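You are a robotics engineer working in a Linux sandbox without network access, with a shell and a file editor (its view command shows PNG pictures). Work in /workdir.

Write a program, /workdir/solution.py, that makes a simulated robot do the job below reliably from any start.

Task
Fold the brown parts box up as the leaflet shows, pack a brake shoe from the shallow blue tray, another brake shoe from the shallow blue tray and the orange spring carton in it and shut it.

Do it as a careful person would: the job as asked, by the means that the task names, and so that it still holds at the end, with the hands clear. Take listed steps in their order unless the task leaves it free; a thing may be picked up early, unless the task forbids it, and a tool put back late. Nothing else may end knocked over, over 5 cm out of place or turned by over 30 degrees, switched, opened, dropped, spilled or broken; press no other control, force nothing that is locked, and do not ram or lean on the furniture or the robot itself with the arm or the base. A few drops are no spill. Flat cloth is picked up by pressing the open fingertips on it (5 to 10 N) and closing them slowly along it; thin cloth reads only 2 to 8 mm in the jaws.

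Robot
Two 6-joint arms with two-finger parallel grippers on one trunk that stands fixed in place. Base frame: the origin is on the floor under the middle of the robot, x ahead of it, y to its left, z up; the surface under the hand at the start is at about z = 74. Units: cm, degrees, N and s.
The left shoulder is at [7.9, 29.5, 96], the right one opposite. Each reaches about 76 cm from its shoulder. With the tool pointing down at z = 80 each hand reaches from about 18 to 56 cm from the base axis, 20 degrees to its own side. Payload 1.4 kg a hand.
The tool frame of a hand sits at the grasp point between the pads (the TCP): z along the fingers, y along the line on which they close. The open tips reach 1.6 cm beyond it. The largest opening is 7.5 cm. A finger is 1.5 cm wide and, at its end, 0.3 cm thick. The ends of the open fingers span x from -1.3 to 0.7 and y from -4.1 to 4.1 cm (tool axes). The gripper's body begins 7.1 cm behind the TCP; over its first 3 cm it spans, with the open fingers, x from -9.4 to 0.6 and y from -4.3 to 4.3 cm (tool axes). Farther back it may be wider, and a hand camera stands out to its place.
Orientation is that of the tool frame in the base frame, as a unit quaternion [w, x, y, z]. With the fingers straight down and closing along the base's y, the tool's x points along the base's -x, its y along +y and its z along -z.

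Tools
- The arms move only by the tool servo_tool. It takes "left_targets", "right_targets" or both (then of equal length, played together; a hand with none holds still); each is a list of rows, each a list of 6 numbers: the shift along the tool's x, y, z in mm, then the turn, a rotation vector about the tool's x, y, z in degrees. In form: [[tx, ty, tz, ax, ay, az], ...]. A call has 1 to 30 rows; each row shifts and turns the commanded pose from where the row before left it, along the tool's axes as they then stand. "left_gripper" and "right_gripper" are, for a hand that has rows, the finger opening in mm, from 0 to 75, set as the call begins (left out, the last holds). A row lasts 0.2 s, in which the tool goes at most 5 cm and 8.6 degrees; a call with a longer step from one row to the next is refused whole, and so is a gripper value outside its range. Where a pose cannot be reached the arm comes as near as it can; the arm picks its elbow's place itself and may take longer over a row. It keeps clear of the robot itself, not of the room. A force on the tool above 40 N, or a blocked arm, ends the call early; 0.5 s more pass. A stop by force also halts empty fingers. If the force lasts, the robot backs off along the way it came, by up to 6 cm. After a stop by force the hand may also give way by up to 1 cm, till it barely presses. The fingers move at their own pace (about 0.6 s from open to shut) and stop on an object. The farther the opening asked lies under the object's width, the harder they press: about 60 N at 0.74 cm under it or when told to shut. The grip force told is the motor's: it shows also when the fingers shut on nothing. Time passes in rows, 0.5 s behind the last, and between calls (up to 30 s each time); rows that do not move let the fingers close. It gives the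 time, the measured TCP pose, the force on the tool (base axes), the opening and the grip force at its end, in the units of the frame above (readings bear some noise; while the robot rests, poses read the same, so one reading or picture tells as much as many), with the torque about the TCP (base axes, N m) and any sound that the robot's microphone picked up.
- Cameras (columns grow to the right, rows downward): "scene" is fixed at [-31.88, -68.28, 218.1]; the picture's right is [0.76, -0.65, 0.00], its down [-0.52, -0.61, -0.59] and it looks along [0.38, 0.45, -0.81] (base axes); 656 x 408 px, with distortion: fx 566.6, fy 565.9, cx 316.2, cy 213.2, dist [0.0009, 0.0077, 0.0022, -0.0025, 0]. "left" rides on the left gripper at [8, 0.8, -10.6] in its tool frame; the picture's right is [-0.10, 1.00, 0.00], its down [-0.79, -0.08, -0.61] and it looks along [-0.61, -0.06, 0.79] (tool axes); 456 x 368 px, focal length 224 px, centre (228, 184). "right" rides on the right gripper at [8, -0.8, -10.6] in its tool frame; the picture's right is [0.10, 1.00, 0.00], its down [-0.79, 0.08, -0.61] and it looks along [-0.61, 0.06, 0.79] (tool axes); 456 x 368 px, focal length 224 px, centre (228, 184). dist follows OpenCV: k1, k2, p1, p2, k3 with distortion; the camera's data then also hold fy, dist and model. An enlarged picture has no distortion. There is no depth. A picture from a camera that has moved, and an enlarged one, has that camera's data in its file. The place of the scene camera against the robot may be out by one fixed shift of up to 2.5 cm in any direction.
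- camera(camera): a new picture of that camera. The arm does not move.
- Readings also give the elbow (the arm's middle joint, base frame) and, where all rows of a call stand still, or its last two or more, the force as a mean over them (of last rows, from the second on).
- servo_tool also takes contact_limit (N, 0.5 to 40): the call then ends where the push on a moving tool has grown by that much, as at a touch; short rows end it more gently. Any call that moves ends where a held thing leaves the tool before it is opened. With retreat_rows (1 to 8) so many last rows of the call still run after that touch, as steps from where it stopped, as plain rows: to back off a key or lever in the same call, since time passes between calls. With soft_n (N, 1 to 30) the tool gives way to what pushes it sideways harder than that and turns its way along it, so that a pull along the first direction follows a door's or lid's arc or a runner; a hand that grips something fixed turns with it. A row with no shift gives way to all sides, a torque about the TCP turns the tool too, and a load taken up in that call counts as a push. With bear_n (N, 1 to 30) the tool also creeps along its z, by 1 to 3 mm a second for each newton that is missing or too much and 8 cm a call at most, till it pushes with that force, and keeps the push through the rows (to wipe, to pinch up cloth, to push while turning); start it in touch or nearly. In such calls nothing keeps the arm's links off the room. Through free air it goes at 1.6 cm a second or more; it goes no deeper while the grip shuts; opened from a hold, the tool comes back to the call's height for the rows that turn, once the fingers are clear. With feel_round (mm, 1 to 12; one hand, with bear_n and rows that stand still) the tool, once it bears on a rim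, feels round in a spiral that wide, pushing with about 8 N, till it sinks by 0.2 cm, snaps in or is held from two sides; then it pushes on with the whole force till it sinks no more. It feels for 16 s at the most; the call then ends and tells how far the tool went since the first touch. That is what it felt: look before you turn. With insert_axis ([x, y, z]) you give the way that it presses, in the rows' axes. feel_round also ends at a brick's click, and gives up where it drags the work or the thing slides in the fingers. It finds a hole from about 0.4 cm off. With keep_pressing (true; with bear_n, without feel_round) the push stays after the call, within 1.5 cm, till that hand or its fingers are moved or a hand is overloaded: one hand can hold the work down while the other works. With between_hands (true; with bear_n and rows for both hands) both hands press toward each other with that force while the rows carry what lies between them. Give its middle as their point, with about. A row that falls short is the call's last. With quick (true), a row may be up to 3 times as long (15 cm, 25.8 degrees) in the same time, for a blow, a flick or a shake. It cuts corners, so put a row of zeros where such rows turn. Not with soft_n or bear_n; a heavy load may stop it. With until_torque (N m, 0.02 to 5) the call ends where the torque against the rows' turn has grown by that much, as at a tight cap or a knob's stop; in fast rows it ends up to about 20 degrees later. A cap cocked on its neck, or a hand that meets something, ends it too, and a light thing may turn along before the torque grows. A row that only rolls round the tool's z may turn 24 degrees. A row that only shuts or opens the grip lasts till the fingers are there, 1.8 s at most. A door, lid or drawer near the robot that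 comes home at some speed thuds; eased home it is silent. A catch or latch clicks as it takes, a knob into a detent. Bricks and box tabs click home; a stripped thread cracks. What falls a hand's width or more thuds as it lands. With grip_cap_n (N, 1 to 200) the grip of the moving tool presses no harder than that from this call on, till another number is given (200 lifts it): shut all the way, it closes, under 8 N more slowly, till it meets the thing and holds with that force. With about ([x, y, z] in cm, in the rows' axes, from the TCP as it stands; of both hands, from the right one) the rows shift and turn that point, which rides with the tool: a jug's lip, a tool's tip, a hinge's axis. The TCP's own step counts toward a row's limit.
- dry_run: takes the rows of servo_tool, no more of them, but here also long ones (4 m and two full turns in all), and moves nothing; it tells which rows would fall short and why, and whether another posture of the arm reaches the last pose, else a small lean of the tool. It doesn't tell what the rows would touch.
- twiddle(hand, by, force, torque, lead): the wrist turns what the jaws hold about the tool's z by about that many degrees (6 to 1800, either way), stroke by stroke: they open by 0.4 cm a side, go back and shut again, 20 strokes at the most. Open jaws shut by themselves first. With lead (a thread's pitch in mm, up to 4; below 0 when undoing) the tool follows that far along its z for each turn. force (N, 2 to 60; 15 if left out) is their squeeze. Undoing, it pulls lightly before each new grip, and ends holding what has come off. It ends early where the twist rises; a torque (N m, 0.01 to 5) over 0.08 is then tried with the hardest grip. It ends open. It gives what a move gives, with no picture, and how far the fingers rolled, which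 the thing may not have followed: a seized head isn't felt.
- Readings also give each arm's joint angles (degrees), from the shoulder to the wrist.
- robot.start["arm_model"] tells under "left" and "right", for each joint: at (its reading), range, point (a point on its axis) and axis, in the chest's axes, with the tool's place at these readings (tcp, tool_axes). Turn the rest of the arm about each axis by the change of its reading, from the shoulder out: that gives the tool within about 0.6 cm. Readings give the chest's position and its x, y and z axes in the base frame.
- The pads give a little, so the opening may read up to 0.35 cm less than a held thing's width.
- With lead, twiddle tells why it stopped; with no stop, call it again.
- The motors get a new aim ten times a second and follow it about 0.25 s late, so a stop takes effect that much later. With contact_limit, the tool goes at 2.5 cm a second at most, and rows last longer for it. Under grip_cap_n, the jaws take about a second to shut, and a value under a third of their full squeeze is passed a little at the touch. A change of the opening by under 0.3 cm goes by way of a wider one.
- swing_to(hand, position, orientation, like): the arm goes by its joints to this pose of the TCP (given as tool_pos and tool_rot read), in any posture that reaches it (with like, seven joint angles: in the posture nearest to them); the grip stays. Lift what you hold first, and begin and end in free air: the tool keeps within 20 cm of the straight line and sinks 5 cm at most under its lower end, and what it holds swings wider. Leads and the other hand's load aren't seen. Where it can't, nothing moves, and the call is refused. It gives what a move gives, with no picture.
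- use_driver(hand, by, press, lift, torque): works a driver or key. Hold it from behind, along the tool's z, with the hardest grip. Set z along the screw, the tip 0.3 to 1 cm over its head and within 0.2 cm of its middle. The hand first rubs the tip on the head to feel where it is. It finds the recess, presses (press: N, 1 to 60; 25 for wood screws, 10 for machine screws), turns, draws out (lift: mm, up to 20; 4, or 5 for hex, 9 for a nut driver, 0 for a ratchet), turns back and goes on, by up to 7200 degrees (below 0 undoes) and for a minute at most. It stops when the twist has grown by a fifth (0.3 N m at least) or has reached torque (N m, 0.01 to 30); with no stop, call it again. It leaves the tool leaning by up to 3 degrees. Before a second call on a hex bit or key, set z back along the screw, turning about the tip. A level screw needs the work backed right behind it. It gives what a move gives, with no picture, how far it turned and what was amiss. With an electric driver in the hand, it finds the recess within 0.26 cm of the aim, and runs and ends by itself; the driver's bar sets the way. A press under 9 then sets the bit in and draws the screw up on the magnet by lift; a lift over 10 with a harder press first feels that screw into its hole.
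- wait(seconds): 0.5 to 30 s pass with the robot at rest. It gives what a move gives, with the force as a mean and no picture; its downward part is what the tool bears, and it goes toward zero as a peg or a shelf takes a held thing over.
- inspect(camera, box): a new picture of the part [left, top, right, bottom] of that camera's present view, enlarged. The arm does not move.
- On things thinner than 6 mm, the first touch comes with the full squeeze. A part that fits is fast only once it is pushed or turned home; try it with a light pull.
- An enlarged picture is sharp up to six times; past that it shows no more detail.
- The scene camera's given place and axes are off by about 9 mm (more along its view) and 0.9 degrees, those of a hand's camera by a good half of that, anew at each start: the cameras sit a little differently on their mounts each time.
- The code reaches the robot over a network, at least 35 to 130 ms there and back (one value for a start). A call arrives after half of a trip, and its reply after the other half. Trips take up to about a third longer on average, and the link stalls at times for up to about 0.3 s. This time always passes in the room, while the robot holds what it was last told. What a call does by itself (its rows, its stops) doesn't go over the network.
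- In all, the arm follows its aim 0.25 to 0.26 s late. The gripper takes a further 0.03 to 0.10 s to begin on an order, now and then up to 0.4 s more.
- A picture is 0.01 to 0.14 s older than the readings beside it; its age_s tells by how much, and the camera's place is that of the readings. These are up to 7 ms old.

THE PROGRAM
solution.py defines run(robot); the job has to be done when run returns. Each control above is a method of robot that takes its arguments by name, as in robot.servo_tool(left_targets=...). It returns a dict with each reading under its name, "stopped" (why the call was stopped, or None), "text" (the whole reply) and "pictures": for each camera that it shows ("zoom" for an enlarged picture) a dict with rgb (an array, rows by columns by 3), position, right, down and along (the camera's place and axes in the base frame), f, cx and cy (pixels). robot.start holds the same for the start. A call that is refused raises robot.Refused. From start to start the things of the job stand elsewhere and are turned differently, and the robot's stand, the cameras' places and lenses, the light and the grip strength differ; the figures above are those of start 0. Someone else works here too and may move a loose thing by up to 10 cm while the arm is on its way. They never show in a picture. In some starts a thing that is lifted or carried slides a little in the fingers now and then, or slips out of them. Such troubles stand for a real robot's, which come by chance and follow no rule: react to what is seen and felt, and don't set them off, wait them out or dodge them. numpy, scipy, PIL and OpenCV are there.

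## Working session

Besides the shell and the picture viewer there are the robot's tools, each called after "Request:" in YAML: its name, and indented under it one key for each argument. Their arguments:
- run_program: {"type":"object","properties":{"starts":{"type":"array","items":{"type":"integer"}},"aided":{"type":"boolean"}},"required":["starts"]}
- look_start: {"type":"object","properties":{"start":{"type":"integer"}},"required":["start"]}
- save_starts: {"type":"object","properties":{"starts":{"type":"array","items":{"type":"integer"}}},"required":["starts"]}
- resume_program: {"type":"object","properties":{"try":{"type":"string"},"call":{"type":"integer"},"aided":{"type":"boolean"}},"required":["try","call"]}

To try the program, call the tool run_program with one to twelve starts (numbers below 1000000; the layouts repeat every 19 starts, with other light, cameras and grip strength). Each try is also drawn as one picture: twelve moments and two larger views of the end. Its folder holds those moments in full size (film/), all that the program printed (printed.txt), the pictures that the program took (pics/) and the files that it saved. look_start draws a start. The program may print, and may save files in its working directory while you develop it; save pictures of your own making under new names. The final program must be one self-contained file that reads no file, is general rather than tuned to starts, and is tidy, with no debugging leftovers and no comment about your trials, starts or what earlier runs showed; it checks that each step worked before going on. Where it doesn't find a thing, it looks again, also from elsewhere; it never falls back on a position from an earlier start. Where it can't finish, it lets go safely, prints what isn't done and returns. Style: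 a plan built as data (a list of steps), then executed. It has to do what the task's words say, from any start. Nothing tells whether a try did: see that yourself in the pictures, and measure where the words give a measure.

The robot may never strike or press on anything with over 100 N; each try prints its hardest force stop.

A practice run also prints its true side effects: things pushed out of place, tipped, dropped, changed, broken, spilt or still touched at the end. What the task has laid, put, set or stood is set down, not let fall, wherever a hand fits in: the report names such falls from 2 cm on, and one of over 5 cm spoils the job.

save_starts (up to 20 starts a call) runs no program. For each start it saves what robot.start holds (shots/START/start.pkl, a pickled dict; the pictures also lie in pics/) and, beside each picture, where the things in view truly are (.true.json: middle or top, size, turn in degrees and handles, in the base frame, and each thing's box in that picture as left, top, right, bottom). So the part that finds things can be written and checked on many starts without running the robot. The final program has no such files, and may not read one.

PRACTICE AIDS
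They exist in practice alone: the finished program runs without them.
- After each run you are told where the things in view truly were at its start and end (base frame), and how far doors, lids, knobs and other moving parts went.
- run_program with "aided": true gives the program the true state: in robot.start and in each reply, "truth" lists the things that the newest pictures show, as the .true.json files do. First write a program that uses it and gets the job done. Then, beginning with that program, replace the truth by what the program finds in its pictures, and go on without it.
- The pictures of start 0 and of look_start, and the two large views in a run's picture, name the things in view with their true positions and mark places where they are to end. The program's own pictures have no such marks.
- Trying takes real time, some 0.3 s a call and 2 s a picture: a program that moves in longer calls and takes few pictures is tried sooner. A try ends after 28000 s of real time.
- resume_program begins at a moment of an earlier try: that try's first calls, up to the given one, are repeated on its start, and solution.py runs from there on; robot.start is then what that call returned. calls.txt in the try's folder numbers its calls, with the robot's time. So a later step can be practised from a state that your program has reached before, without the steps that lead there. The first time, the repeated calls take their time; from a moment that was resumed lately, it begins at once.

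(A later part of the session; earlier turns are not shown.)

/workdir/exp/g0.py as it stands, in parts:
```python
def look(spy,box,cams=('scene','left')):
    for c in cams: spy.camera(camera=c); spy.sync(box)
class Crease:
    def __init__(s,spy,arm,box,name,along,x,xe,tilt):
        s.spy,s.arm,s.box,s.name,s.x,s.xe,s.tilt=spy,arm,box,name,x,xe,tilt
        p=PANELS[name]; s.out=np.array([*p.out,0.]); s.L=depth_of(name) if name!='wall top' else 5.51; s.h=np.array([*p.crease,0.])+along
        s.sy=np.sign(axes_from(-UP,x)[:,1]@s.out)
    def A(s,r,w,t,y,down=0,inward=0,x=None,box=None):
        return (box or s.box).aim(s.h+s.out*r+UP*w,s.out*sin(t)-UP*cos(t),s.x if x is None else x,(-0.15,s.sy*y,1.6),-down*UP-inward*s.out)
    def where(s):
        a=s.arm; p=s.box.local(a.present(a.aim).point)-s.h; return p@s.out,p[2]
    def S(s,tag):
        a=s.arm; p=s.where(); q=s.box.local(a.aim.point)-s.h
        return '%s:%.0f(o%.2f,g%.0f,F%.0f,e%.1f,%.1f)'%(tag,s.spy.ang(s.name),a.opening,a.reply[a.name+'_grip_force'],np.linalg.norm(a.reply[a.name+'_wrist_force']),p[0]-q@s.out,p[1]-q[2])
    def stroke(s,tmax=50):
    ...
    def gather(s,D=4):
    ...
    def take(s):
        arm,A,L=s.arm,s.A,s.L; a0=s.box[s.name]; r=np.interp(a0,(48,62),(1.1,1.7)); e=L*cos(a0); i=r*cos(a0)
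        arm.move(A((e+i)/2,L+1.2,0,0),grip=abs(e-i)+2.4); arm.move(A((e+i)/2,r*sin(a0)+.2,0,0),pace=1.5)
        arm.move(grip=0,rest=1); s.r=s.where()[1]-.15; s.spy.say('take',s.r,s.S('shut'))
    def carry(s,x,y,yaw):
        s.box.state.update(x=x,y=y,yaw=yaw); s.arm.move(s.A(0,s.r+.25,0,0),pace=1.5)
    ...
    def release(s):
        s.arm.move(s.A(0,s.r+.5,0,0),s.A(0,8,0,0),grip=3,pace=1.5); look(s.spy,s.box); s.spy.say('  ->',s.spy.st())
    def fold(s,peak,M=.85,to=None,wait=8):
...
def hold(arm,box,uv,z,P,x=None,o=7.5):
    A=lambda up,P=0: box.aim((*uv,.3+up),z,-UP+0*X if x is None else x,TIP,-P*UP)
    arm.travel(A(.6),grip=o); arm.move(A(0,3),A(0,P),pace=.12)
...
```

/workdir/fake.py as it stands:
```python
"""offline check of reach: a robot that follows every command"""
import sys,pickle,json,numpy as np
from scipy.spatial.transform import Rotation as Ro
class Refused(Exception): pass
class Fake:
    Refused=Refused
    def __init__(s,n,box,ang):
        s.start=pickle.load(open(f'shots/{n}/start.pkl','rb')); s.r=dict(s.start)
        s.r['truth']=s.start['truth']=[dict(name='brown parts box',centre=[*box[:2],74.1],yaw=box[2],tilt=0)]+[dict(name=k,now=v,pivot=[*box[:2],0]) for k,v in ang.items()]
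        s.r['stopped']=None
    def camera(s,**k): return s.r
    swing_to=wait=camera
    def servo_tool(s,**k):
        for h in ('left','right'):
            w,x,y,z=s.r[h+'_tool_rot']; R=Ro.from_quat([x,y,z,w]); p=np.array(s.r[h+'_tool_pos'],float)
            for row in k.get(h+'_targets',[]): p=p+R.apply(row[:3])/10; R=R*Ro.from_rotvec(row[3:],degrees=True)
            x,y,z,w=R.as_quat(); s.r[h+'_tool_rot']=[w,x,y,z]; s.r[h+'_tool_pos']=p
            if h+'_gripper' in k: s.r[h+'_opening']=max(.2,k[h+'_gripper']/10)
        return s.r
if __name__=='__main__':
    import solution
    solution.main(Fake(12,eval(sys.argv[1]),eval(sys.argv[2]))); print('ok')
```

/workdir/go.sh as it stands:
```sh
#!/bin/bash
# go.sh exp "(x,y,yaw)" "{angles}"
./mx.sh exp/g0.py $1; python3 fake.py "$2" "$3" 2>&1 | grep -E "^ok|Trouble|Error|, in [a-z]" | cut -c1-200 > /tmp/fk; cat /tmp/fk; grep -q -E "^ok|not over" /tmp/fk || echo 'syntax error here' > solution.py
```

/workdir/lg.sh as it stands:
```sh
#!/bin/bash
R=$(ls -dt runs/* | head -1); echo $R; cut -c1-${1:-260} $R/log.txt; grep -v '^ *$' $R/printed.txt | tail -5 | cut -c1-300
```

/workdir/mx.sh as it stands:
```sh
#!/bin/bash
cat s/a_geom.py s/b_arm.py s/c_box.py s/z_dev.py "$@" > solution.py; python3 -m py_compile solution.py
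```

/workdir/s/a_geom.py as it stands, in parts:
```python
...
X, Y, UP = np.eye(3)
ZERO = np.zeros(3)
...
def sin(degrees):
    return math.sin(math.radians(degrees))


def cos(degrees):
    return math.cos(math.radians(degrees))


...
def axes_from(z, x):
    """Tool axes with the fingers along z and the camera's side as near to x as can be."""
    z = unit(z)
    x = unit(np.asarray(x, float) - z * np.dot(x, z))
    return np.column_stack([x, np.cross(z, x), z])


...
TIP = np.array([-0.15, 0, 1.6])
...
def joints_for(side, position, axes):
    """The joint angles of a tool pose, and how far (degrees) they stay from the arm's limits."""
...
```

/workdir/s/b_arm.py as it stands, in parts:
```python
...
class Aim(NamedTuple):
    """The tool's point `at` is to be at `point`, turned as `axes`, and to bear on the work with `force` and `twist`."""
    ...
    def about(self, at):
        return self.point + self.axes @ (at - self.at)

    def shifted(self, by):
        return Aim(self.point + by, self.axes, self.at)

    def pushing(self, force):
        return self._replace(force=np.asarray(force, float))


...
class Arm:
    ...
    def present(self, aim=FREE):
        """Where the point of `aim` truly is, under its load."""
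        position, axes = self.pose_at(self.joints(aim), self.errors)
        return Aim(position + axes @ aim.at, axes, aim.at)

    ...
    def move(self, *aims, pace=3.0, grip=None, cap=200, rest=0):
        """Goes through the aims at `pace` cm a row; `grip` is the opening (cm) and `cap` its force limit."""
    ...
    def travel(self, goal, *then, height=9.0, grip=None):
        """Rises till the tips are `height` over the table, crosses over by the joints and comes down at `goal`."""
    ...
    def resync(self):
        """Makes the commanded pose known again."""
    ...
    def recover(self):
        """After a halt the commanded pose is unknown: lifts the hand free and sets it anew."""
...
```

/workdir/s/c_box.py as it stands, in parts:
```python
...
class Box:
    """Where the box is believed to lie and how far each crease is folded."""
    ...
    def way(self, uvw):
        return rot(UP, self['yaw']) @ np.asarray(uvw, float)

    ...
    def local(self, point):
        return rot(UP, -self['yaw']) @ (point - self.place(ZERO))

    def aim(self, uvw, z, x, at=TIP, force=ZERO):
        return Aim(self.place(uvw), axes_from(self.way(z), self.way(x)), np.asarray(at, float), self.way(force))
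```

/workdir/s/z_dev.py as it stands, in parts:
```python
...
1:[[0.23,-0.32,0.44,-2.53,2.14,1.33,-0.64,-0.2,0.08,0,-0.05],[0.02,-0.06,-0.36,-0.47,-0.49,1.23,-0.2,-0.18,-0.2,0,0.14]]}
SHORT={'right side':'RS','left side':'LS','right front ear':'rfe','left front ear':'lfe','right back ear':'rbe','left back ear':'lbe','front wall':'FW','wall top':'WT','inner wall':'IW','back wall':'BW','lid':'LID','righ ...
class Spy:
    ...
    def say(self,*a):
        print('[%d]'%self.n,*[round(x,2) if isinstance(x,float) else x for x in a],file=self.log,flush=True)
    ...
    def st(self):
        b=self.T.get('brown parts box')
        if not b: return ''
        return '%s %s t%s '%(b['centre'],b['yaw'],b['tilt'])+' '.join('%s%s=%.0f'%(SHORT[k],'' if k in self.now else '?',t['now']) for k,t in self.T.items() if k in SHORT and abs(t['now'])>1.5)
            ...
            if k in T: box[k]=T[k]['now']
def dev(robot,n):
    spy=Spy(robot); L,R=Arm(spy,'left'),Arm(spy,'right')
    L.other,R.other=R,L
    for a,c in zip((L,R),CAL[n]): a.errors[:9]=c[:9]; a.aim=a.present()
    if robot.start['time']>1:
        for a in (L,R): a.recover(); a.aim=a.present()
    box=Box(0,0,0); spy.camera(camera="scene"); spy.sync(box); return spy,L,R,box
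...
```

View /workdir/v/a.png

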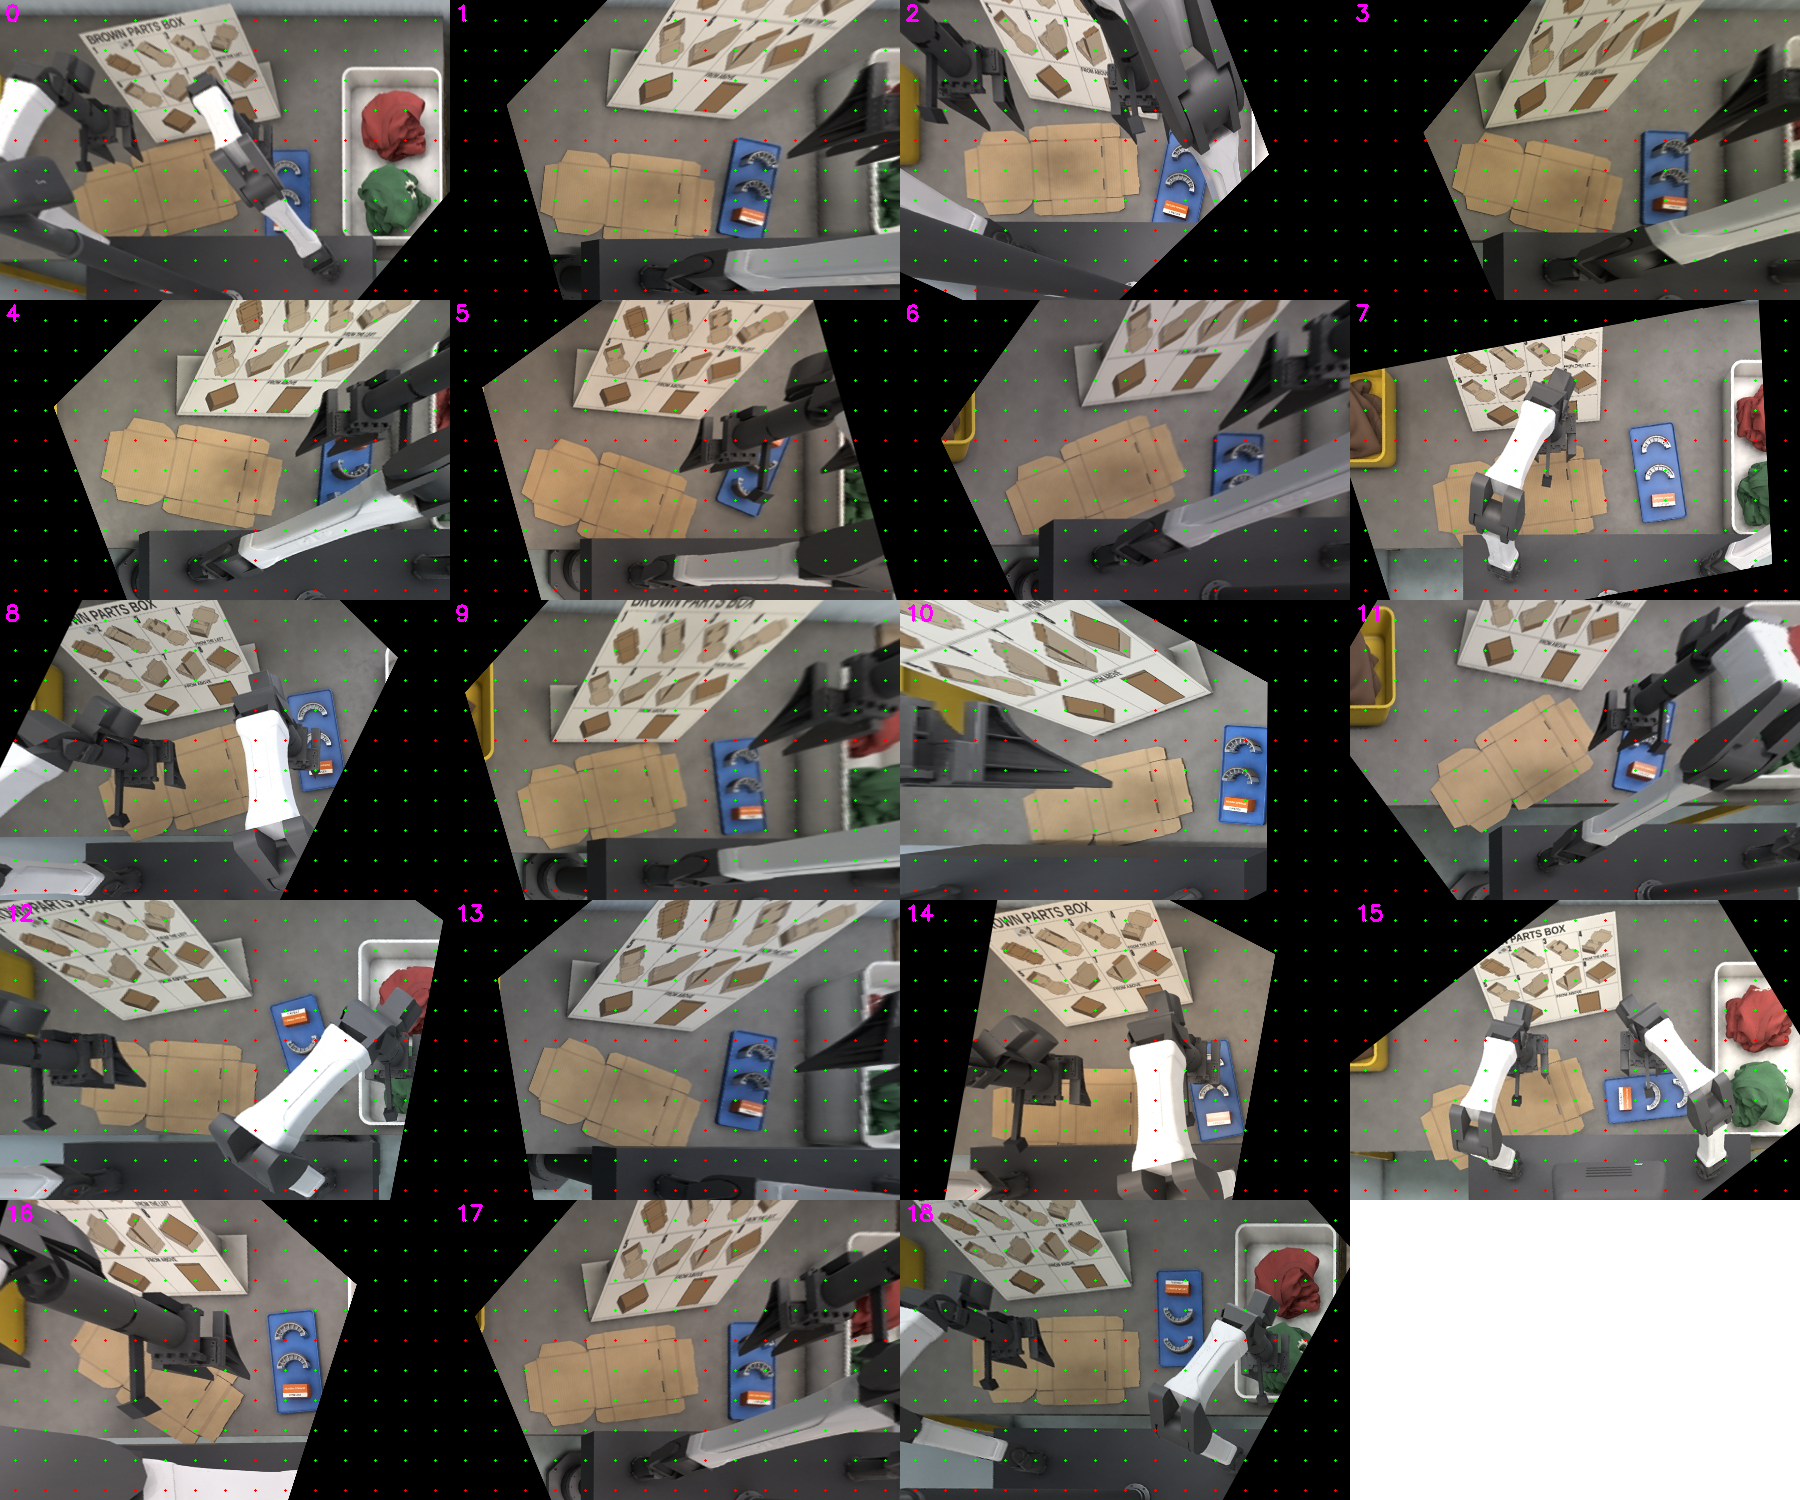

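```bash
cd /workdir
cat >> exp/g0.py <<'E'

def on_lid(B,Ld,s,phi=None,r=0):
    d=lambda a: np.array([0,cos(a),sin(a)])
    a=B+Ld+(phi or 0); n=np.array([0,-sin(a),cos(a)])
    return np.array([0,9.15,.15])+5.11*d(B)+s*d(B+Ld)+r*d(a)-.15*n, n
class Lid:
    def __init__(s,spy,L,R,box): s.spy,s.L,s.R,s.box=spy,L,R,box
    def S(s,tag):
        box=s.box; o=[]
        for a in (s.L,s.R):
            p=box.local(a.present(a.aim).point); o+=[p[1:],p-box.local(a.aim.point),np.round(np.linalg.norm(a.reply[a.name+'_wrist_force']))]
        s.spy.say(tag,*o,re.sub(r' (lbe|rbe|lfe|rfe|LS|RS|FW|WT|IW)\??=[0-9-]+','',s.spy.st()))
    def P(s,B,Ld,d,t,N=0):
        p,n=on_lid(B,Ld,d); return s.box.aim(p,(0,-sin(t),-cos(t)),-X,TIP,n*N)
    def lift(s,r):
        L,box=s.L,s.box
        def A(B,N):
            t=max(0,B-38); p,n=on_lid(B,0,17.32,90+t-B,r); return box.aim(p+.15*n,(0,sin(t),-cos(t)),-X,TIP,N*on_lid(B,0,0)[1])
        L.move(A(10,1.5),A(20,1.5),pace=1.2); s.S(20)
        L.move(*[A(B,1.2) for B in range(30,91,10)],pace=2); s.S(90); s.spy.wait(seconds=4)
        L.move(*[A(B,0) for B in range(80,49,-10)],pace=2); s.S(50)
        L.move(grip=3); L.move(L.aim.shifted(UP*5)); look(s.spy,box); s.S('free')
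    def behind(s,d,t):
        L,box=s.L,s.box; B,Ld=box['back wall'],box['lid']
        top=on_lid(B,Ld,24)[0]; a=s.P(B,Ld-8,d,t); p=box.local(a.point)
        L.move(box.aim(top+5*Y,(0,-.3,-1),-X),a.shifted(box.way((0,top[1]+2-p[1],2))),a)
    def crack(s):
        L,box,P=s.L,s.box,s.P; B=box['back wall']
        s.behind(15,68); s.S('behind')
        L.move(P(B,0,15,68),P(70,0,15,66,1),P(90,0,15,64,1.5),pace=1.5); s.S(0)
        for a in (12,24,36): L.move(P(90,a,15,64-a/2,2.5),pace=1.2); s.S(a)
        L.move(P(90,15,15,60),P(70,15,15,64),P(45,15,15,66),pace=2); look(s.spy,box); s.S('free')
E
cat > exp/h8.py <<'E'
def main(robot):
    spy,L,R,box=dev(robot,12)
    R.travel(Aim(np.array([30.,-10,86]),axes_from(-UP,-X))); look(spy,box)
    C=lambda n,along=0*Y,x=-Y: Crease(spy,L,box,n,along,x,-X,54)
    C('left lid wing',Y).fold(156,.5,to=(38.5,20,0))
    C('right lid wing',Y).fold(156,.5,to=(35,20,-8))
    c=C('lid flap',x=-X); L.travel(c.A(1,9,0,0)); look(spy,box)
    for k in range(4):
        if box['lid flap']<28: c.stroke()
    spy.say('CHECKPOINT')
    c.gather(); c.release(); c.take(); c.carry(34,15,-8)
    hold(R,box,(0,0),(0.25,sin(42),-cos(42)),10,x=-X,o=0)
    D=Lid(spy,L,R,box); D.lift(c.r); D.crack(); R.move(R.aim.pushing(ZERO),R.aim.shifted(-R.aim.axes[:,2]*12)); look(spy,box,('scene','left','right'))
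E
./go.sh exp/h8.py "(40,20.7,6)" "{'left lid wing':46,'right lid wing':46,'lid flap':46,'back wall':48}"
```

```text
  File "/workdir/solution.py", line 623, in main
  File "/workdir/solution.py", line 598, in lift
  File "/workdir/solution.py", line 224, in move
    raise Trouble(f'the {self.name} hand cannot reach its place')
solution.Trouble: the left hand cannot reach its place
```

```bash
cd /workdir && cat > /tmp/lib.py <<'E'
import os; os.chdir('/workdir')
exec(open('s/a_geom.py').read()+open('s/b_arm.py').read()+open('s/c_box.py').read()+open('exp/g0.py').read())
np.set_printoptions(suppress=True,precision=1,linewidth=200)
def room(side,a): return joints_for(side,a.about(ZERO),a.axes)
E
cat > /tmp/m.py <<'E'
exec(open('/tmp/lib.py').read())
for b in ((34,15,-8),(32,15,0),(36,18,0)):
  box=Box(*b)
  for lean in (0,.25):
    o=[]
    for B in range(0,91,10):
        t=max(0,B-38); p,n=on_lid(B,0,17.32,90+t-B,1.5); o.append(room(1,box.aim(p,(lean,sin(t),-cos(t)),-X))[1])
    print(b,lean,np.array(o))
  for lean in (0,.3,.6):
    o=[]
    for B,Ld,d,t in ((48,-8,24,17),(48,-8,15,68),(70,0,15,66),(90,0,15,64),(90,36,15,46),(90,70,13,25),(90,0,-2,55)):
        p,n=on_lid(B,Ld,d); o.append(room(1,box.aim(p+(5*Y if d==24 else 0),(lean,-sin(t),-cos(t)),-X))[1])
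    print('  push',lean,np.array(o))
E
python3 /tmp/m.py
```

```text
(34, 15, -8) 0 [ 47.2  40.5  33.9  27.7  23.1  22.   18.2  11.2   0.9 -12.4]
(34, 15, -8) 0.25 [60.9 57.7 50.5 43.8 38.9 38.1 34.9 28.7 18.6  4.5]
  push 0 [-11.9 -33.8 -20.6  -6.8  28.6  46.6  30.7]
  push 0.3 [  9.9 -15.3  -1.9  18.1  42.4  44.3  31.7]
  push 0.6 [26.3  2.  20.  20.3 32.7 29.  28.4]
(32, 15, 0) 0 [ 54.4  46.8  39.3  32.2  26.5  23.   16.8   7.8  -3.8 -17. ]
(32, 15, 0) 0.25 [46.2 48.4 51.  46.3 40.3 37.  31.1 22.   9.7 -4.9]
  push 0 [  0.8 -17.6  -9.8   4.1  38.9  52.9  36.4]
  push 0.3 [16.3 -4.2  6.8 23.4 38.7 37.7 31.3]
  push 0.6 [29.5  9.8 19.7 21.  23.7 24.1 20.9]
(36, 18, 0) 0 [ 47.7  41.   34.3  28.   23.3  21.7  17.3   9.9  -0.8 -14.4]
(36, 18, 0) 0.25 [59.6 58.4 51.  44.2 39.2 37.9 34.1 27.3 16.7  2.3]
  push 0 [ -9.6 -31.  -18.7  -4.6  30.5  47.1  33. ]
  push 0.3 [ 11.4 -12.7   0.9  21.9  43.1  45.1  31.5]
  push 0.6 [27.8  5.2 19.5 20.6 32.3 29.9 29. ]
```

```bash
cd /workdir && python3 - <<'E'
s=open('exp/g0.py').read()
s=s.replace("s.out*sin(t)-UP*cos(t),s.x if x","s.out*sin(t)-UP*cos(t)+s.lean,s.x if x").replace("class Crease:\n","class Crease:\n    lean=ZERO\n")
s=s.replace("return s.box.aim(p,(0,-sin(t),-cos(t)),-X,TIP,n*N)","return s.box.aim(p,(.8*sin(t),-sin(t),-cos(t)),-X,(.55,0,1.6),n*N)")
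s=s.replace("box.aim(p+.15*n,(0,sin(t),-cos(t))","box.aim(p+.15*n,(.35,sin(t),-cos(t))").replace("(0,-.3,-1),-X),a.shifted","(.5,-.3,-1),-X),a.shifted")
open('exp/g0.py','w').write(s)
s=open('exp/h8.py').read().replace("c.take(); c.carry(34,15,-8)","c.lean=.35*X; c.take(); c.carry(33,15,-4)")
open('exp/h8.py','w').write(s)
E
./go.sh exp/h8.py "(40,20.7,6)" "{'left lid wing':46,'right lid wing':46,'lid flap':46,'back wall':48}"; ./go.sh exp/h8.py "(33,15,-4)" "{'left lid wing':46,'right lid wing':46,'lid flap':46,'back wall':48}"
```

```text
  File "/workdir/solution.py", line 624, in main
  File "/workdir/solution.py", line 608, in crack
  File "/workdir/solution.py", line 605, in behind
  File "/workdir/solution.py", line 224, in move
    raise Trouble(f'the {self.name} hand cannot reach its place')
solution.Trouble: the left hand cannot reach its place
  File "/workdir/solution.py", line 624, in main
  File "/workdir/solution.py", line 608, in crack
  File "/workdir/solution.py", line 605, in behind
  File "/workdir/solution.py", line 224, in move
    raise Trouble(f'the {self.name} hand cannot reach its place')
solution.Trouble: the left hand cannot reach its place
```

```bash
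cd /workdir && cat > /tmp/m.py <<'E'
exec(open('/tmp/lib.py').read())
for b in ((33,15,-4),(33,15,5)):
  box=Box(*b)
  for z in ((.5,-.3,-1),(.74,-.93,-.37),(1,-.8,-.45),(1,-.6,-.45),(1,-.4,-.3)):
    print(b,z,*[ '%s %.0f'%room(1,box.aim((0,*p),z,-X)) for p in ((28,23),(28.5,15),(24.5,13.5))])
E
python3 /tmp/m.py
```

```text
(33, 15, -4) (0.5, -0.3, -1) [-36.1   5.9  99.   64.4  61.5 -33.6] 24 [-36.8   9.7 113.1  46.8  61.4 -34.3] 41 [-30.8   5.1 122.3  39.2  62.6 -27.7] 49
(33, 15, -4) (0.74, -0.93, -0.37) [-52.3  38.4  84.  102.1  24.6 -60.6] -14 [-52.8  47.2  88.5  89.4  24.9 -61.3] -1 [-49.1  41.6 102.   75.4  22.5 -54.5] 13
(33, 15, -4) (1, -0.8, -0.45) [-54.4  22.6 101.6  75.2  20.6 -43.1] 13 [-54.9  32.  108.   60.6  20.7 -44.3] 19 [-51.   25.7 121.7  42.8  19.7 -33.4] 18
(33, 15, -4) (1, -0.6, -0.45) [-54.8  11.3 113.1  55.1  21.1 -30.4] 19 [-55.3  21.2 120.8  38.7  21.1 -31.7] 19 [-51.1  15.4 134.1  20.5  21.4 -20.2] 19
(33, 15, -4) (1, -0.4, -0.3) [-57.    1.  129.8  24.9  17.1  -8.6] 15 [-57.5  14.3 137.    5.9  16.9 -10.1] 15 [-53.1  11.  149.8 -15.5  19.1   2.4] 17
(33, 15, 5) (0.5, -0.3, -1) [-41.5  -4.4 109.5  62.3  62.3 -29.6] 26 [-42.4  -0.3 124.1  44.   62.1 -30.5] 44 [-35.   -4.8 132.3  36.6  63.9 -22.5] 43
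(33, 15, 5) (0.74, -0.93, -0.37) [-60.7  28.2 100.3  95.1  24.2 -59.5] -7 [-61.2  38.4 104.9  81.1  24.6 -60.3] 7 [-56.9  33.3 116.9  66.4  21.7 -52. ] 20
(33, 15, 5) (1, -0.8, -0.45) [-63.1  12.6 115.   71.   20.5 -42.2] 17 [-63.6  23.4 121.7  54.7  20.6 -43.6] 19 [-59.   17.  135.   35.4  19.5 -30.4] 18
(33, 15, 5) (1, -0.6, -0.45) [-63.5   0.9 124.7  53.1  21.1 -29.6] 19 [-64.1  12.3 133.2  34.7  21.1 -31.2] 19 [-59.    6.  146.4  14.8  21.7 -17.2] 20
(33, 15, 5) (1, -0.4, -0.3) [-66.1  -9.9 139.7  26.2  17.1  -8.9] 15 [-66.7   5.4 148.1   4.3  16.8 -10.8] 15 [-61.3   2.1 161.2 -20.   19.5   4.4] 14
```

```bash
cd /workdir && python3 - <<'E'
s=open('exp/g0.py').read()
s=s.replace("s.box.aim(p,(.8*sin(t),-sin(t),-cos(t)),-X,","s.box.aim(p+X,(1.3*sin(t)**2,-sin(t)*.9,-cos(t)),(-1,0,-.4),").replace("s.behind(15,68)","s.behind(15,64)").replace("P(B,0,15,68),P(70,0,15,66,1)","P(B,0,15,64),P(70,0,15,64,1)")
open('exp/g0.py','w').write(s)
E
./go.sh exp/h8.py "(33,15,-4)" "{'left lid wing':46,'right lid wing':46,'lid flap':46,'back wall':48}"
```

```text
ok
```

Request:
resume_program:
  try: "073_start12"
  call: 264
  aided: true

```text
start 12: the program ran to its end; ended at 797 s after 161 calls; force stops 0; side effects: kit box lid is still touched; picture: runs/074_start12/film.png
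truly, at the start (base frame, cm): brown parts box middle [33.1, 17.9, 74.1], turned -4.0 degrees; brake shoe middle [37.2, -21.4, 75.4], turned 109.0 degrees; brown parts box inside top [33.1, 18.1, 74.3], turned -4.0 degrees; brake shoe middle [46.3, -18.7, 75.4], turned 102.0 degrees; orange spring carton middle [55.4, -16.1, 75.4], turned 102.0 degrees; green t-shirt middle [35.5, -53.3, 79.3], its own corners (two of the hem, then the upper outer ends) [[42.1, -52.4, 74.6], [40.9, -49.8, 74.5], [44.2, -53.5, 74.5], [37.7, -42.7, 79.8]], the middle of its top edge [32.3, -49.6, 84.7], 11% lying open; brown parts box front wall middle [32.4, 6.2, 74.1], turned to -0.0 degrees (shut 90.0, open 0.0); large white tub middle [48.5, -54.0, 78.2], turned -90.0 degrees; brown parts box wall top middle [32.2, 3.3, 74.1], turned to -0.0 degrees (shut 90.0, open 0.0); brown parts box inner wall middle [32.0, 0.5, 74.1], turned to -0.0 degrees (shut 90.0, open 0.0); brown parts box left side middle [20.9, 18.7, 74.1], turned to 0.0 degrees (shut 90.0, open 0.0); brown parts box right front ear middle [44.5, 5.4, 74.1], turned to -0.0 degrees (shut 90.0, open 0.0); brown parts box right side middle [45.3, 17.1, 74.1], turned to 0.0 degrees (shut 90.0, open 0.0); brown parts box back wall middle [33.9, 29.6, 74.1], turned to -0.0 degrees (shut 90.0, open 0.0); red t-shirt middle [59.3, -53.4, 79.3], its own corners (two of the hem, then the upper outer ends) [[58.4, -46.9, 74.6], [55.8, -48.1, 74.5], [59.5, -44.8, 74.5], [48.7, -51.3, 79.8]], the middle of its top edge [55.6, -56.7, 84.7], 11% lying open; brown parts box left back ear middle [21.7, 30.4, 74.1], turned to 0.0 degrees (shut 90.0, open 0.0)
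truly, at the end (base frame, cm): brown parts box middle [33.7, 14.2, 74.1], turned -3.0 degrees; brake shoe middle [37.2, -21.4, 75.4], turned 109.0 degrees; brown parts box inside top [33.7, 14.3, 74.3], turned -3.0 degrees; brake shoe middle [46.3, -18.7, 75.4], turned 102.0 degrees; orange spring carton middle [55.4, -16.1, 75.4], turned 102.0 degrees; brown parts box lid flap middle [34.5, 34.1, 95.1], turned to 50.7 degrees (shut 90.0, open 0.0); brown parts box wall top middle [33.3, 5.3, 79.3], turned to 82.6 degrees (shut 90.0, open 0.0); brown parts box left front ear middle [26.5, 5.6, 76.8], turned to 89.6 degrees (shut 90.0, open 0.0); brown parts box inner wall middle [33.3, 5.7, 76.8], turned to 96.5 degrees (shut 90.0, open 0.0); brown parts box front wall middle [33.3, 5.0, 76.7], turned to 89.5 degrees (shut 90.0, open 0.0); brown parts box lid middle [34.4, 30.9, 85.5], turned to 15.3 degrees (shut 90.0, open 0.0); brown parts box left side middle [24.0, 14.6, 76.7], turned to 88.9 degrees (shut 90.0, open 0.0); brown parts box right lid wing middle [43.9, 28.9, 86.7], turned to 78.5 degrees (shut 90.0, open 0.0); brown parts box left lid wing middle [25.1, 29.7, 86.7], turned to 89.8 degrees (shut 90.0, open 0.0); brown parts box right side middle [43.3, 13.7, 76.7], turned to 88.9 degrees (shut 90.0, open 0.0); brown parts box left back ear middle [27.2, 23.5, 76.8], turned to 86.4 degrees (shut 90.0, open 0.0)
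truly, parts that move: brown parts box front wall turns from 90 (shut) to 0 (open) degrees: -0 at the start, -0 to 90.6 on the way, 89.5 at the end; brown parts box wall top turns from 90 (shut) to 0 (open) degrees: -0 at the start, -0.6 to 83.2 on the way, 82.6 at the end; brown parts box inner wall turns from 90 (shut) to 0 (open) degrees: -0 at the start, -0 to 124.1 on the way, 96.5 at the end; brown parts box left side turns from 90 (shut) to 0 (open) degrees: 0 at the start, 0 to 88.9 on the way, 88.9 at the end; brown parts box right front ear turns from 90 (shut) to 0 (open) degrees: -0 at the start, -0 to 91.9 on the way, 89.6 at the end; brown parts box right side turns from 90 (shut) to 0 (open) degrees: 0 at the start, 0 to 88.9 on the way, 88.9 at the end; brown parts box back wall turns from 90 (shut) to 0 (open) degrees: -0 at the start, -0.5 to 90.5 on the way, 49.3 at the end; brown parts box left back ear turns from 90 (shut) to 0 (open) degrees: 0 at the start, 0 to 90 on the way, 86.4 at the end
```

```bash
cd /workdir && ./lg.sh 220 | sed -E 's/ (lbe|rbe|lfe|rfe|FW|WT|IW|LS|RS)\??=[0-9-]+//g'
```

```text
runs/074_start12
[24] left lid wing touch:1(o4.15,g3,F5,e0.0,0.0) sq:1(o4.12,g15,F17,e-0.0,-0.0) 50:53(o3.86,g11,F11,e-0.2,0.3) 95.9 -> 21.6 95.9
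[35] left lid wing touch:23(o3.86,g2,F5,e0.0,0.1) sq:24(o3.72,g11,F15,e-0.1,0.0) 50:77(o3.57,g8,F12,e-0.2,0.3) 95.9 -> 38.3 95.9
[40] gather 0.29 shut:85(o0.26,g29,F5,e-0.8,0.2) seat:91(o0.22,g58,F10,e0.7,0.3)
[42] roll slide 0 t27.3:117(o0.19,g58,F2,e-0.2,0.1) 0 117.0
[46]   -> [39.3, 19.9, 74.1] 0.0 t0 lw=62
[49] take 1.71 shut:89(o0.19,g58,F1,e-0.5,0.2)
[52] roll slide 14.0 t63.3:152(o0.20,g58,F11,e-0.8,0.5) 8 151.6
[56]   -> [37.4, 19.9, 74.1] 0.0 t0 lw=90
[70] right lid wing touch:1(o4.15,g3,F4,e-0.2,0.0) sq:1(o4.12,g15,F17,e-0.2,0.0) 50:53(o3.90,g11,F13,e-0.3,0.2) 95.9 -> 22.9 95.9
[81] right lid wing touch:26(o3.84,g3,F5,e-0.3,0.0) sq:25(o3.77,g7,F13,e-0.4,0.0) 50:80(o3.50,g7,F14,e-0.4,0.1) 95.9 -> 39.3 95.9
[86] gather 0.43 shut:85(o0.22,g30,F6,e-0.9,0.4) seat:91(o0.19,g58,F6,e0.6,0.3)
[88] roll slide 0 t28.0:118(o0.19,g58,F2,e0.1,-0.0) 0 117.7
[92]   -> [35.6, 19.8, 74.1] -5.0 t0 rw=62 lw=90
[95] take 1.78 shut:89(o0.21,g58,F1,e-0.3,0.2)
[98] roll slide 0 t65.6:156(o0.21,g58,F4,e-0.0,0.0) 8 155.6
[102]   -> [35.8, 19.8, 74.2] -7.0 t0 rw=90 lw=90
[116] lid flap touch:1(o4.10,g1,F3,e-0.2,-0.0) sq:1(o4.06,g13,F16,e-0.4,-0.0) 50:17(o2.98,g0,F10,e-0.1,0.1) 96.2 -> 14.2 96.2
[127] lid flap touch:16(o4.04,g3,F3,e-0.3,0.0) sq:16(o3.92,g8,F14,e-0.3,-0.0) 50:69(o3.77,g9,F15,e-0.4,0.3) 96.2 -> 33.9 96.2
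[127] CHECKPOINT
[132] gather 1.22 shut:85(o0.24,g30,F9,e-1.0,1.1) seat:90(o0.22,g58,F7,e0.3,0.4)
[135]   -> [35.6, 18.0, 74.2] -7.0 t0 flap=47 rw=78 lw=90
[138] take 1.89 shut:90(o0.20,g58,F4,e0.0,1.0)
[142] 20 [30.29  9.91] [0.54 0.06 0.21] 3.0 [0.49 2.38] [-0.17  0.49  2.08] 24.0 [34.3, 15.1, 74.2] -2.0 t0 BW=12 LID=11 flap=67 rw?=78 lw?=90
[143] 90 [ 7.76 23.81] [0.58 0.1  0.07] 4.0 [0.49 2.38] [-0.17  0.49  2.08] 24.0 [34.0, 15.4, 74.2] -1.0 t0 BW=81 LID=12 flap=48 rw?=78 lw?=90
[145] 50 [23.3  19.59] [0.32 0.13 0.41] 4.0 [0.49 2.38] [-0.17  0.49  2.08] 24.0 [34.2, 15.5, 74.1] -2.0 t0 BW=50 LID=3 flap=50 rw?=78 lw?=90
[149] free [22.57 24.14] [-0.11 -0.05 -0.04] 1.0 [-0.04  2.38] [-0.15  0.5   2.08] 24.0 [34.2, 15.5, 74.1] -2.0 t0 BW=31 flap=51 rw?=78 lw?=90
[150] behind [27.35  8.15] [-0.19 -0.09 -0.26] 2.0 [-0.04  2.38] [-0.15  0.5   2.08] 24.0 [34.2, 15.5, 74.1] -2.0 t0 BW=33 flap=51 rw?=78 lw?=90
[151] 0 [ 8.79 20.24] [-0.35 -0.51 -0.02] 3.0 [-0.04  2.38] [-0.15  0.5   2.08] 24.0 [34.2, 15.5, 74.2] -2.0 t0 BW=89 LID=7 flap=51 rw?=78 lw?=90
[152] 12 [ 5.53 20.02] [-0.44 -0.65  0.06] 2.0 [-0.04  2.38] [-0.15  0.5   2.08] 24.0 [34.2, 15.5, 74.2] -2.0 t0 BW=90 LID=17 flap=51 rw?=78 lw?=90
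[153] 24 [ 2.73 18.82] [-0.53 -0.45 -0.21] 2.0 [-0.04  2.38] [-0.15  0.5   2.08] 24.0 [34.2, 15.5, 74.2] -2.0 t0 BW=90 LID=28 flap=51 rw?=78 lw?=90
[154] 36 [ 0.14 17.14] [-0.59 -0.32 -0.34] 3.0 [-0.04  2.38] [-0.15  0.5   2.08] 24.0 [34.2, 15.5, 74.2] -2.0 t0 BW=90 LID=39 flap=51 rw?=78 lw=90
[157] free [20.33 16.64] [-0.11 -0.07 -0.04] 2.0 [-0.04  2.38] [-0.15  0.5   2.08] 24.0 [34.2, 15.5, 74.1] -2.0 t0 BW=49 LID=16 flap=51 rw?=78 lw=90
```

```bash
cd /workdir && cat >> exp/g0.py <<'E'
    def F(s,B,Ld,phi,r,f=ZERO,t=55):
        p,n=on_lid(B,Ld,17.32,phi,r); return s.box.aim(p,(.3,sin(t),-cos(t)),-X,TIP,f)
    def lower(s):
        L,R,box,P=s.L,s.R,s.box,s.P; B,Ld=box['back wall'],box['lid']
        R.travel(box.aim((0,-11,3.5),(.3,sin(55),-cos(55)),-X),box.aim((0,-9.5,3.5),(.3,sin(55),-cos(55)),-X),grip=0)
        L.move(P(B,Ld,14,62),P(90,Ld,10,56,1.5),pace=1.5); s.S(0)
        for a in (30,38,46,54,62,70): L.move(P(90,a,9+a/20,64-a/2,2.5),pace=1); s.S(a)
    def tuck(s):
        L,R,box,P,F=s.L,s.R,s.box,s.P,s.F; a=box['lid flap']
        R.move(F(90,70,a-30,4.5),F(90,70,a,2.6),pace=1.5); R.move(F(89,72,a+6,2.6,(0,1,-1.5))); s.S('touch')
        b=lambda v,w,f=0: box.aim((0,v,w),(0,-sin(35),-cos(35)),Y,TIP,-f*Y)
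        L.move(L.aim.shifted(3*UP),b(11.5,10),b(11.5,3),grip=7); L.move(b(9.9,3),pace=1); s.S('backed')
        for Ld,phi,f in ((72,75,3),(72,90,5),(73,104,6),(77,104,6),(80,102,6)):
            L.move(b(9.9,3,f)); R.move(F(89,Ld,phi,2.6,(0,f,-1.2)),pace=.6); s.S(phi)
        R.move(R.aim.pushing(ZERO),R.aim.shifted(box.way((0,-3,0))),pace=1); L.move(b(11,3)); s.S('off')
        T=lambda w,f: box.aim((0,-6.8,w),(.3,sin(25),-cos(25)),-X,TIP,-f*UP)
        R.move(R.aim.shifted(5*UP),T(11,0)); R.move(T(5.4,4),pace=.5); s.S(4); R.move(T(5.4,10)); s.S(10)
        R.move(T(5.4,0),T(12,0)); s.S('off'); s.spy.wait(seconds=20); look(s.spy,box,('scene','right')); s.S('end')
E
cat > exp/h9.py <<'E'
def main(robot):
    spy,L,R,box=dev(robot,12); look(spy,box); box['back wall']=49
    D=Lid(spy,L,R,box); L.move(D.P(49,5,15,62),grip=0); D.lower(); look(spy,box,('scene','right')); D.tuck()
E
python3 - <<'E'
s=open('s/z_dev.py').read()
s=s.replace("def dev(robot,n):","def dev(robot,n,lift=True):").replace("for a in (L,R): a.recover(); a.aim=a.present()","for a in (L,R): a.recover() if lift else a.resync(); a.aim=a.present()")
open('s/z_dev.py','w').write(s)
E
sed -i 's/dev(robot,12)/dev(robot,12,False)/' exp/h9.py
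./go.sh exp/h9.py "(33.7,14.2,-3)" "{'lid':16,'lid flap':51,'back wall':49}"
```

```text
ok
```

Request:
resume_program:
  try: "074_start12"
  call: 425
  aided: true

```text
start 12: the program ran to its end; ended at 866 s after 39 calls; force stops 0; side effects: kit box lid is still touched; picture: runs/075_start12/film.png
truly, at the start (base frame, cm): brown parts box middle [33.1, 17.9, 74.1], turned -4.0 degrees; brake shoe middle [37.2, -21.4, 75.4], turned 109.0 degrees; brown parts box inside top [33.1, 18.1, 74.3], turned -4.0 degrees; brake shoe middle [46.3, -18.7, 75.4], turned 102.0 degrees; orange spring carton middle [55.4, -16.1, 75.4], turned 102.0 degrees; green t-shirt middle [35.5, -53.3, 79.3], its own corners (two of the hem, then the upper outer ends) [[42.1, -52.4, 74.6], [40.9, -49.8, 74.5], [44.2, -53.5, 74.5], [37.7, -42.7, 79.8]], the middle of its top edge [32.3, -49.6, 84.7], 11% lying open; brown parts box front wall middle [32.4, 6.2, 74.1], turned to -0.0 degrees (shut 90.0, open 0.0); large white tub middle [48.5, -54.0, 78.2], turned -90.0 degrees; brown parts box wall top middle [32.2, 3.3, 74.1], turned to -0.0 degrees (shut 90.0, open 0.0); brown parts box inner wall middle [32.0, 0.5, 74.1], turned to -0.0 degrees (shut 90.0, open 0.0); brown parts box left side middle [20.9, 18.7, 74.1], turned to 0.0 degrees (shut 90.0, open 0.0); brown parts box right front ear middle [44.5, 5.4, 74.1], turned to -0.0 degrees (shut 90.0, open 0.0); brown parts box right side middle [45.3, 17.1, 74.1], turned to 0.0 degrees (shut 90.0, open 0.0); brown parts box back wall middle [33.9, 29.6, 74.1], turned to -0.0 degrees (shut 90.0, open 0.0); red t-shirt middle [59.3, -53.4, 79.3], its own corners (two of the hem, then the upper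 outer ends) [[58.4, -46.9, 74.6], [55.8, -48.1, 74.5], [59.5, -44.8, 74.5], [48.7, -51.3, 79.8]], the middle of its top edge [55.6, -56.7, 84.7], 11% lying open; brown parts box left back ear middle [21.7, 30.4, 74.1], turned to 0.0 degrees (shut 90.0, open 0.0)
truly, at the end (base frame, cm): brown parts box middle [33.2, 5.3, 74.1], turned -19.0 degrees; brake shoe middle [37.2, -21.4, 75.4], turned 109.0 degrees; brown parts box inside top [33.3, 5.5, 74.3], turned -19.0 degrees; brake shoe middle [46.3, -18.7, 75.4], turned 102.0 degrees; orange spring carton middle [55.4, -16.1, 75.4], turned 102.0 degrees; brown parts box lid middle [38.1, 19.7, 86.3], turned to 21.3 degrees (shut 90.0, open 0.0); brown parts box back wall middle [36.7, 15.5, 76.1], turned to 50.1 degrees (shut 90.0, open 0.0); brown parts box wall top middle [30.3, -3.0, 79.3], turned to 80.6 degrees (shut 90.0, open 0.0); brown parts box right back ear middle [42.6, 11.5, 76.8], turned to 88.5 degrees (shut 90.0, open 0.0); brown parts box right side middle [42.4, 2.2, 76.7], turned to 88.8 degrees (shut 90.0, open 0.0); brown parts box left back ear middle [29.6, 16.1, 76.8], turned to 86.6 degrees (shut 90.0, open 0.0); brown parts box right lid wing middle [46.7, 14.9, 87.2], turned to 77.7 degrees (shut 90.0, open 0.0); brown parts box inner wall middle [30.5, -2.7, 76.9], turned to 98.5 degrees (shut 90.0, open 0.0); brown parts box left side middle [24.0, 8.5, 76.7], turned to 88.9 degrees (shut 90.0, open 0.0); brown parts box front wall middle [30.2, -3.4, 76.7], turned to 89.5 degrees (shut 90.0, open 0.0); brown parts box left lid wing middle [28.9, 21.0, 87.2], turned to 89.7 degrees (shut 90.0, open 0.0)
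truly, parts that move: brown parts box front wall turns from 90 (shut) to 0 (open) degrees: -0 at the start, -0 to 90.5 on the way, 89.5 at the end; brown parts box wall top turns from 90 (shut) to 0 (open) degrees: -0 at the start, -0 to 83.2 on the way, 80.6 at the end; brown parts box inner wall turns from 90 (shut) to 0 (open) degrees: -0 at the start, -0 to 98.5 on the way, 98.5 at the end; brown parts box left side turns from 90 (shut) to 0 (open) degrees: 0 at the start, 0 to 88.9 on the way, 88.9 at the end; brown parts box right front ear turns from 90 (shut) to 0 (open) degrees: -0 at the start, -0 to -0 on the way, -0 at the end; brown parts box right side turns from 90 (shut) to 0 (open) degrees: 0 at the start, 0 to 88.9 on the way, 88.8 at the end; brown parts box back wall turns from 90 (shut) to 0 (open) degrees: -0 at the start, -0.4 to 90.7 on the way, 50.1 at the end; brown parts box left back ear turns from 90 (shut) to 0 (open) degrees: 0 at the start, 0 to 94.8 on the way, 86.6 at the end
```

```bash
cd /workdir && ./lg.sh 220 | sed -E 's/ (lbe|rbe|lfe|rfe|FW|WT|IW|LS|RS)\??=[0-9-]+//g'
```

```text
runs/075_start12
[8] 0 [ 6.37 14.89] [-0.31 -0.29 -0.06] 2.0 [-9.52  3.55] [ 0.08 -0.02  0.05] 1.0 [33.7, 14.4, 74.2] -3.0 t0 flap=51 LID=24 rw=79 lw=90 BW=86
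[9] 30 [ 3.71 14.2 ] [-0.4  -0.32 -0.22] 3.0 [-9.52  3.55] [ 0.08 -0.02  0.05] 1.0 [33.6, 14.4, 74.3] -2.0 t1 flap=51 LID=32 rw=79 lw=90 BW=90
[10] 38 [ 2.45 13.59] [-0.4  -0.1  -0.35] 3.0 [-9.52  3.55] [ 0.08 -0.02  0.05] 1.0 [33.6, 14.5, 74.5] -2.0 t2 flap=51 LID=40 rw=79 lw=90 BW=90
[11] 46 [ 1.71 13.53] [0.62 0.59 0.31] 10.0 [-9.52  3.55] [ 0.08 -0.02  0.05] 1.0 [34.5, 14.1, 74.6] -6.0 t3 flap=51 LID=41 rw=78 lw=90 BW=90
[12] 54 [ 1.59 13.08] [2.02 1.81 0.82] 12.0 [-9.52  3.55] [ 0.08 -0.02  0.05] 1.0 [35.7, 13.6, 74.2] -12.0 t0 flap=51 LID=41 rw=78 lw=90 BW=91
[13] 62 [ 0.8 13. ] [4.51 2.27 1.92] 14.0 [-9.52  3.55] [ 0.08 -0.02  0.05] 1.0 [36.3, 13.3, 74.2] -16.0 t0 flap=51 LID=41 rw=78 lw=90 BW=91
[14] 70 [ 0.55 12.36] [6.19 3.1  2.68] 14.0 [-9.52  3.55] [ 0.08 -0.02  0.05] 1.0 [36.9, 13.1, 74.1] -20.0 t0 flap=51 LID=41 rw=78 lw=90 BW=91
[18] touch [ 2.64 12.36] [4.96 4.84 2.68] 14.0 [-13.28   5.05] [-1.49 -3.99 -4.39] 11.0 [35.6, 9.2, 74.1] -32.0 t0 flap=51 LID=40 rw=78 lw=90 BW=91
[20] backed [9.91 2.84] [-0.1   0.01 -0.16] 1.0 [-13.28   5.05] [-1.49 -3.99 -4.39] 11.0 [33.8, 7.6, 74.1] -24.0 t0 flap=50 LID=24 rw=78 lw=90 BW=62
[22] 75 [8.6  3.26] [-0.3  -1.3   0.26] 1.0 [-8.25  9.29] [-0.06  0.46  0.46] 1.0 [33.5, 6.6, 74.1] -22.0 t0 flap=50 LID=24 rw=78 lw=90 BW=61
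[24] 90 [7.65 3.57] [-0.51 -2.25  0.57] 1.0 [-6.94  9.95] [-0.01  1.19  1.46] 2.0 [33.3, 5.8, 74.1] -20.0 t0 flap=50 LID=23 rw=78 lw=90 BW=60
[26] 104 [7.15 3.67] [-0.77 -2.75  0.67] 1.0 [-5.99 10.08] [-0.09  1.57  2.05] 2.0 [33.2, 5.4, 74.1] -19.0 t0 flap=50 LID=23 rw=78 lw=90 BW=60
[28] 104 [7.14 3.67] [-0.76 -2.76  0.67] 2.0 [-6.13  8.96] [-0.07  1.59  2.11] 2.0 [33.2, 5.4, 74.1] -19.0 t0 flap=50 LID=23 rw=78 lw=90 BW=60
[30] 102 [7.14 3.67] [-0.76 -2.76  0.67] 1.0 [-6.33  7.9 ] [-0.17  1.53  1.94] 3.0 [33.2, 5.4, 74.1] -19.0 t0 flap=50 LID=23 rw=78 lw=90 BW=60
[32] off [10.92  3.02] [-0.06 -0.08  0.02] 2.0 [-10.94   5.85] [-0.04 -0.07 -0.11] 1.0 [33.2, 5.3, 74.1] -19.0 t0 flap=50 LID=21 rw=78 lw=90 BW=50
[34] 4 [10.92  3.02] [-0.06 -0.08  0.02] 2.0 [-8.97  3.33] [-0.54 -2.17 -2.07] 1.0 [33.2, 5.3, 74.1] -19.0 t0 flap=50 LID=21 rw=78 lw=90 BW=50
[35] 10 [10.92  3.02] [-0.06 -0.08  0.02] 2.0 [-12.3    0.93] [-1.58 -5.5  -4.47] 1.0 [33.2, 5.3, 74.1] -19.0 t0 flap=50 LID=21 rw=78 lw=90 BW=50
[36] off [10.92  3.02] [-0.06 -0.08  0.02] 2.0 [-6.75 11.88] [ 0.07  0.05 -0.12] 3.0 [33.2, 5.3, 74.1] -19.0 t0 flap=50 LID=21 rw=78 lw=90 BW=50
[39] end [19.5   3.02] [-0.06 -0.08  0.02] 2.0 [ 1.83 11.88] [ 0.07  0.05 -0.12] 3.0 [33.2, 5.3, 74.1] -19.0 t0 flap?=50 LID=21 rw=78 lw=90 BW=50
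```

```bash
cd /workdir && cat > exp/h9.py <<'E'
def main(robot):
    spy,L,R,box=dev(robot,12); look(spy,box)
    c=Crease(spy,L,box,'lid flap',-3*X,-X,-X,54); L.travel(c.A(1,9,0,0)); look(spy,box)
    for k in range(4):
        if box['lid flap']<28: c.stroke(); spy.say(spy.st())
    c.gather(); c.release(); c=Crease(spy,L,box,'lid flap',0*X,-X,-X,54); c.lean=.35*X; c.take(); c.carry(33,15,-4)
    hold(R,box,(0,1.5),(0.3,sin(33),-cos(33)),10,x=-X,o=0)
    D=Lid(spy,L,R,box); D.lift(c.r); D.crack(); R.move(R.aim.pushing(ZERO),R.aim.shifted(-R.aim.axes[:,2]*12)); look(spy,box,('scene','left','right'))
    spy.say('CHECKPOINT')
    D.lower(); look(spy,box,('scene','right'))
    if box['lid']>60: D.tuck()
E
./go.sh exp/h9.py "(33.7,14.2,-3)" "{'lid':6,'lid flap':51,'back wall':49}"
```

```text
ok
```

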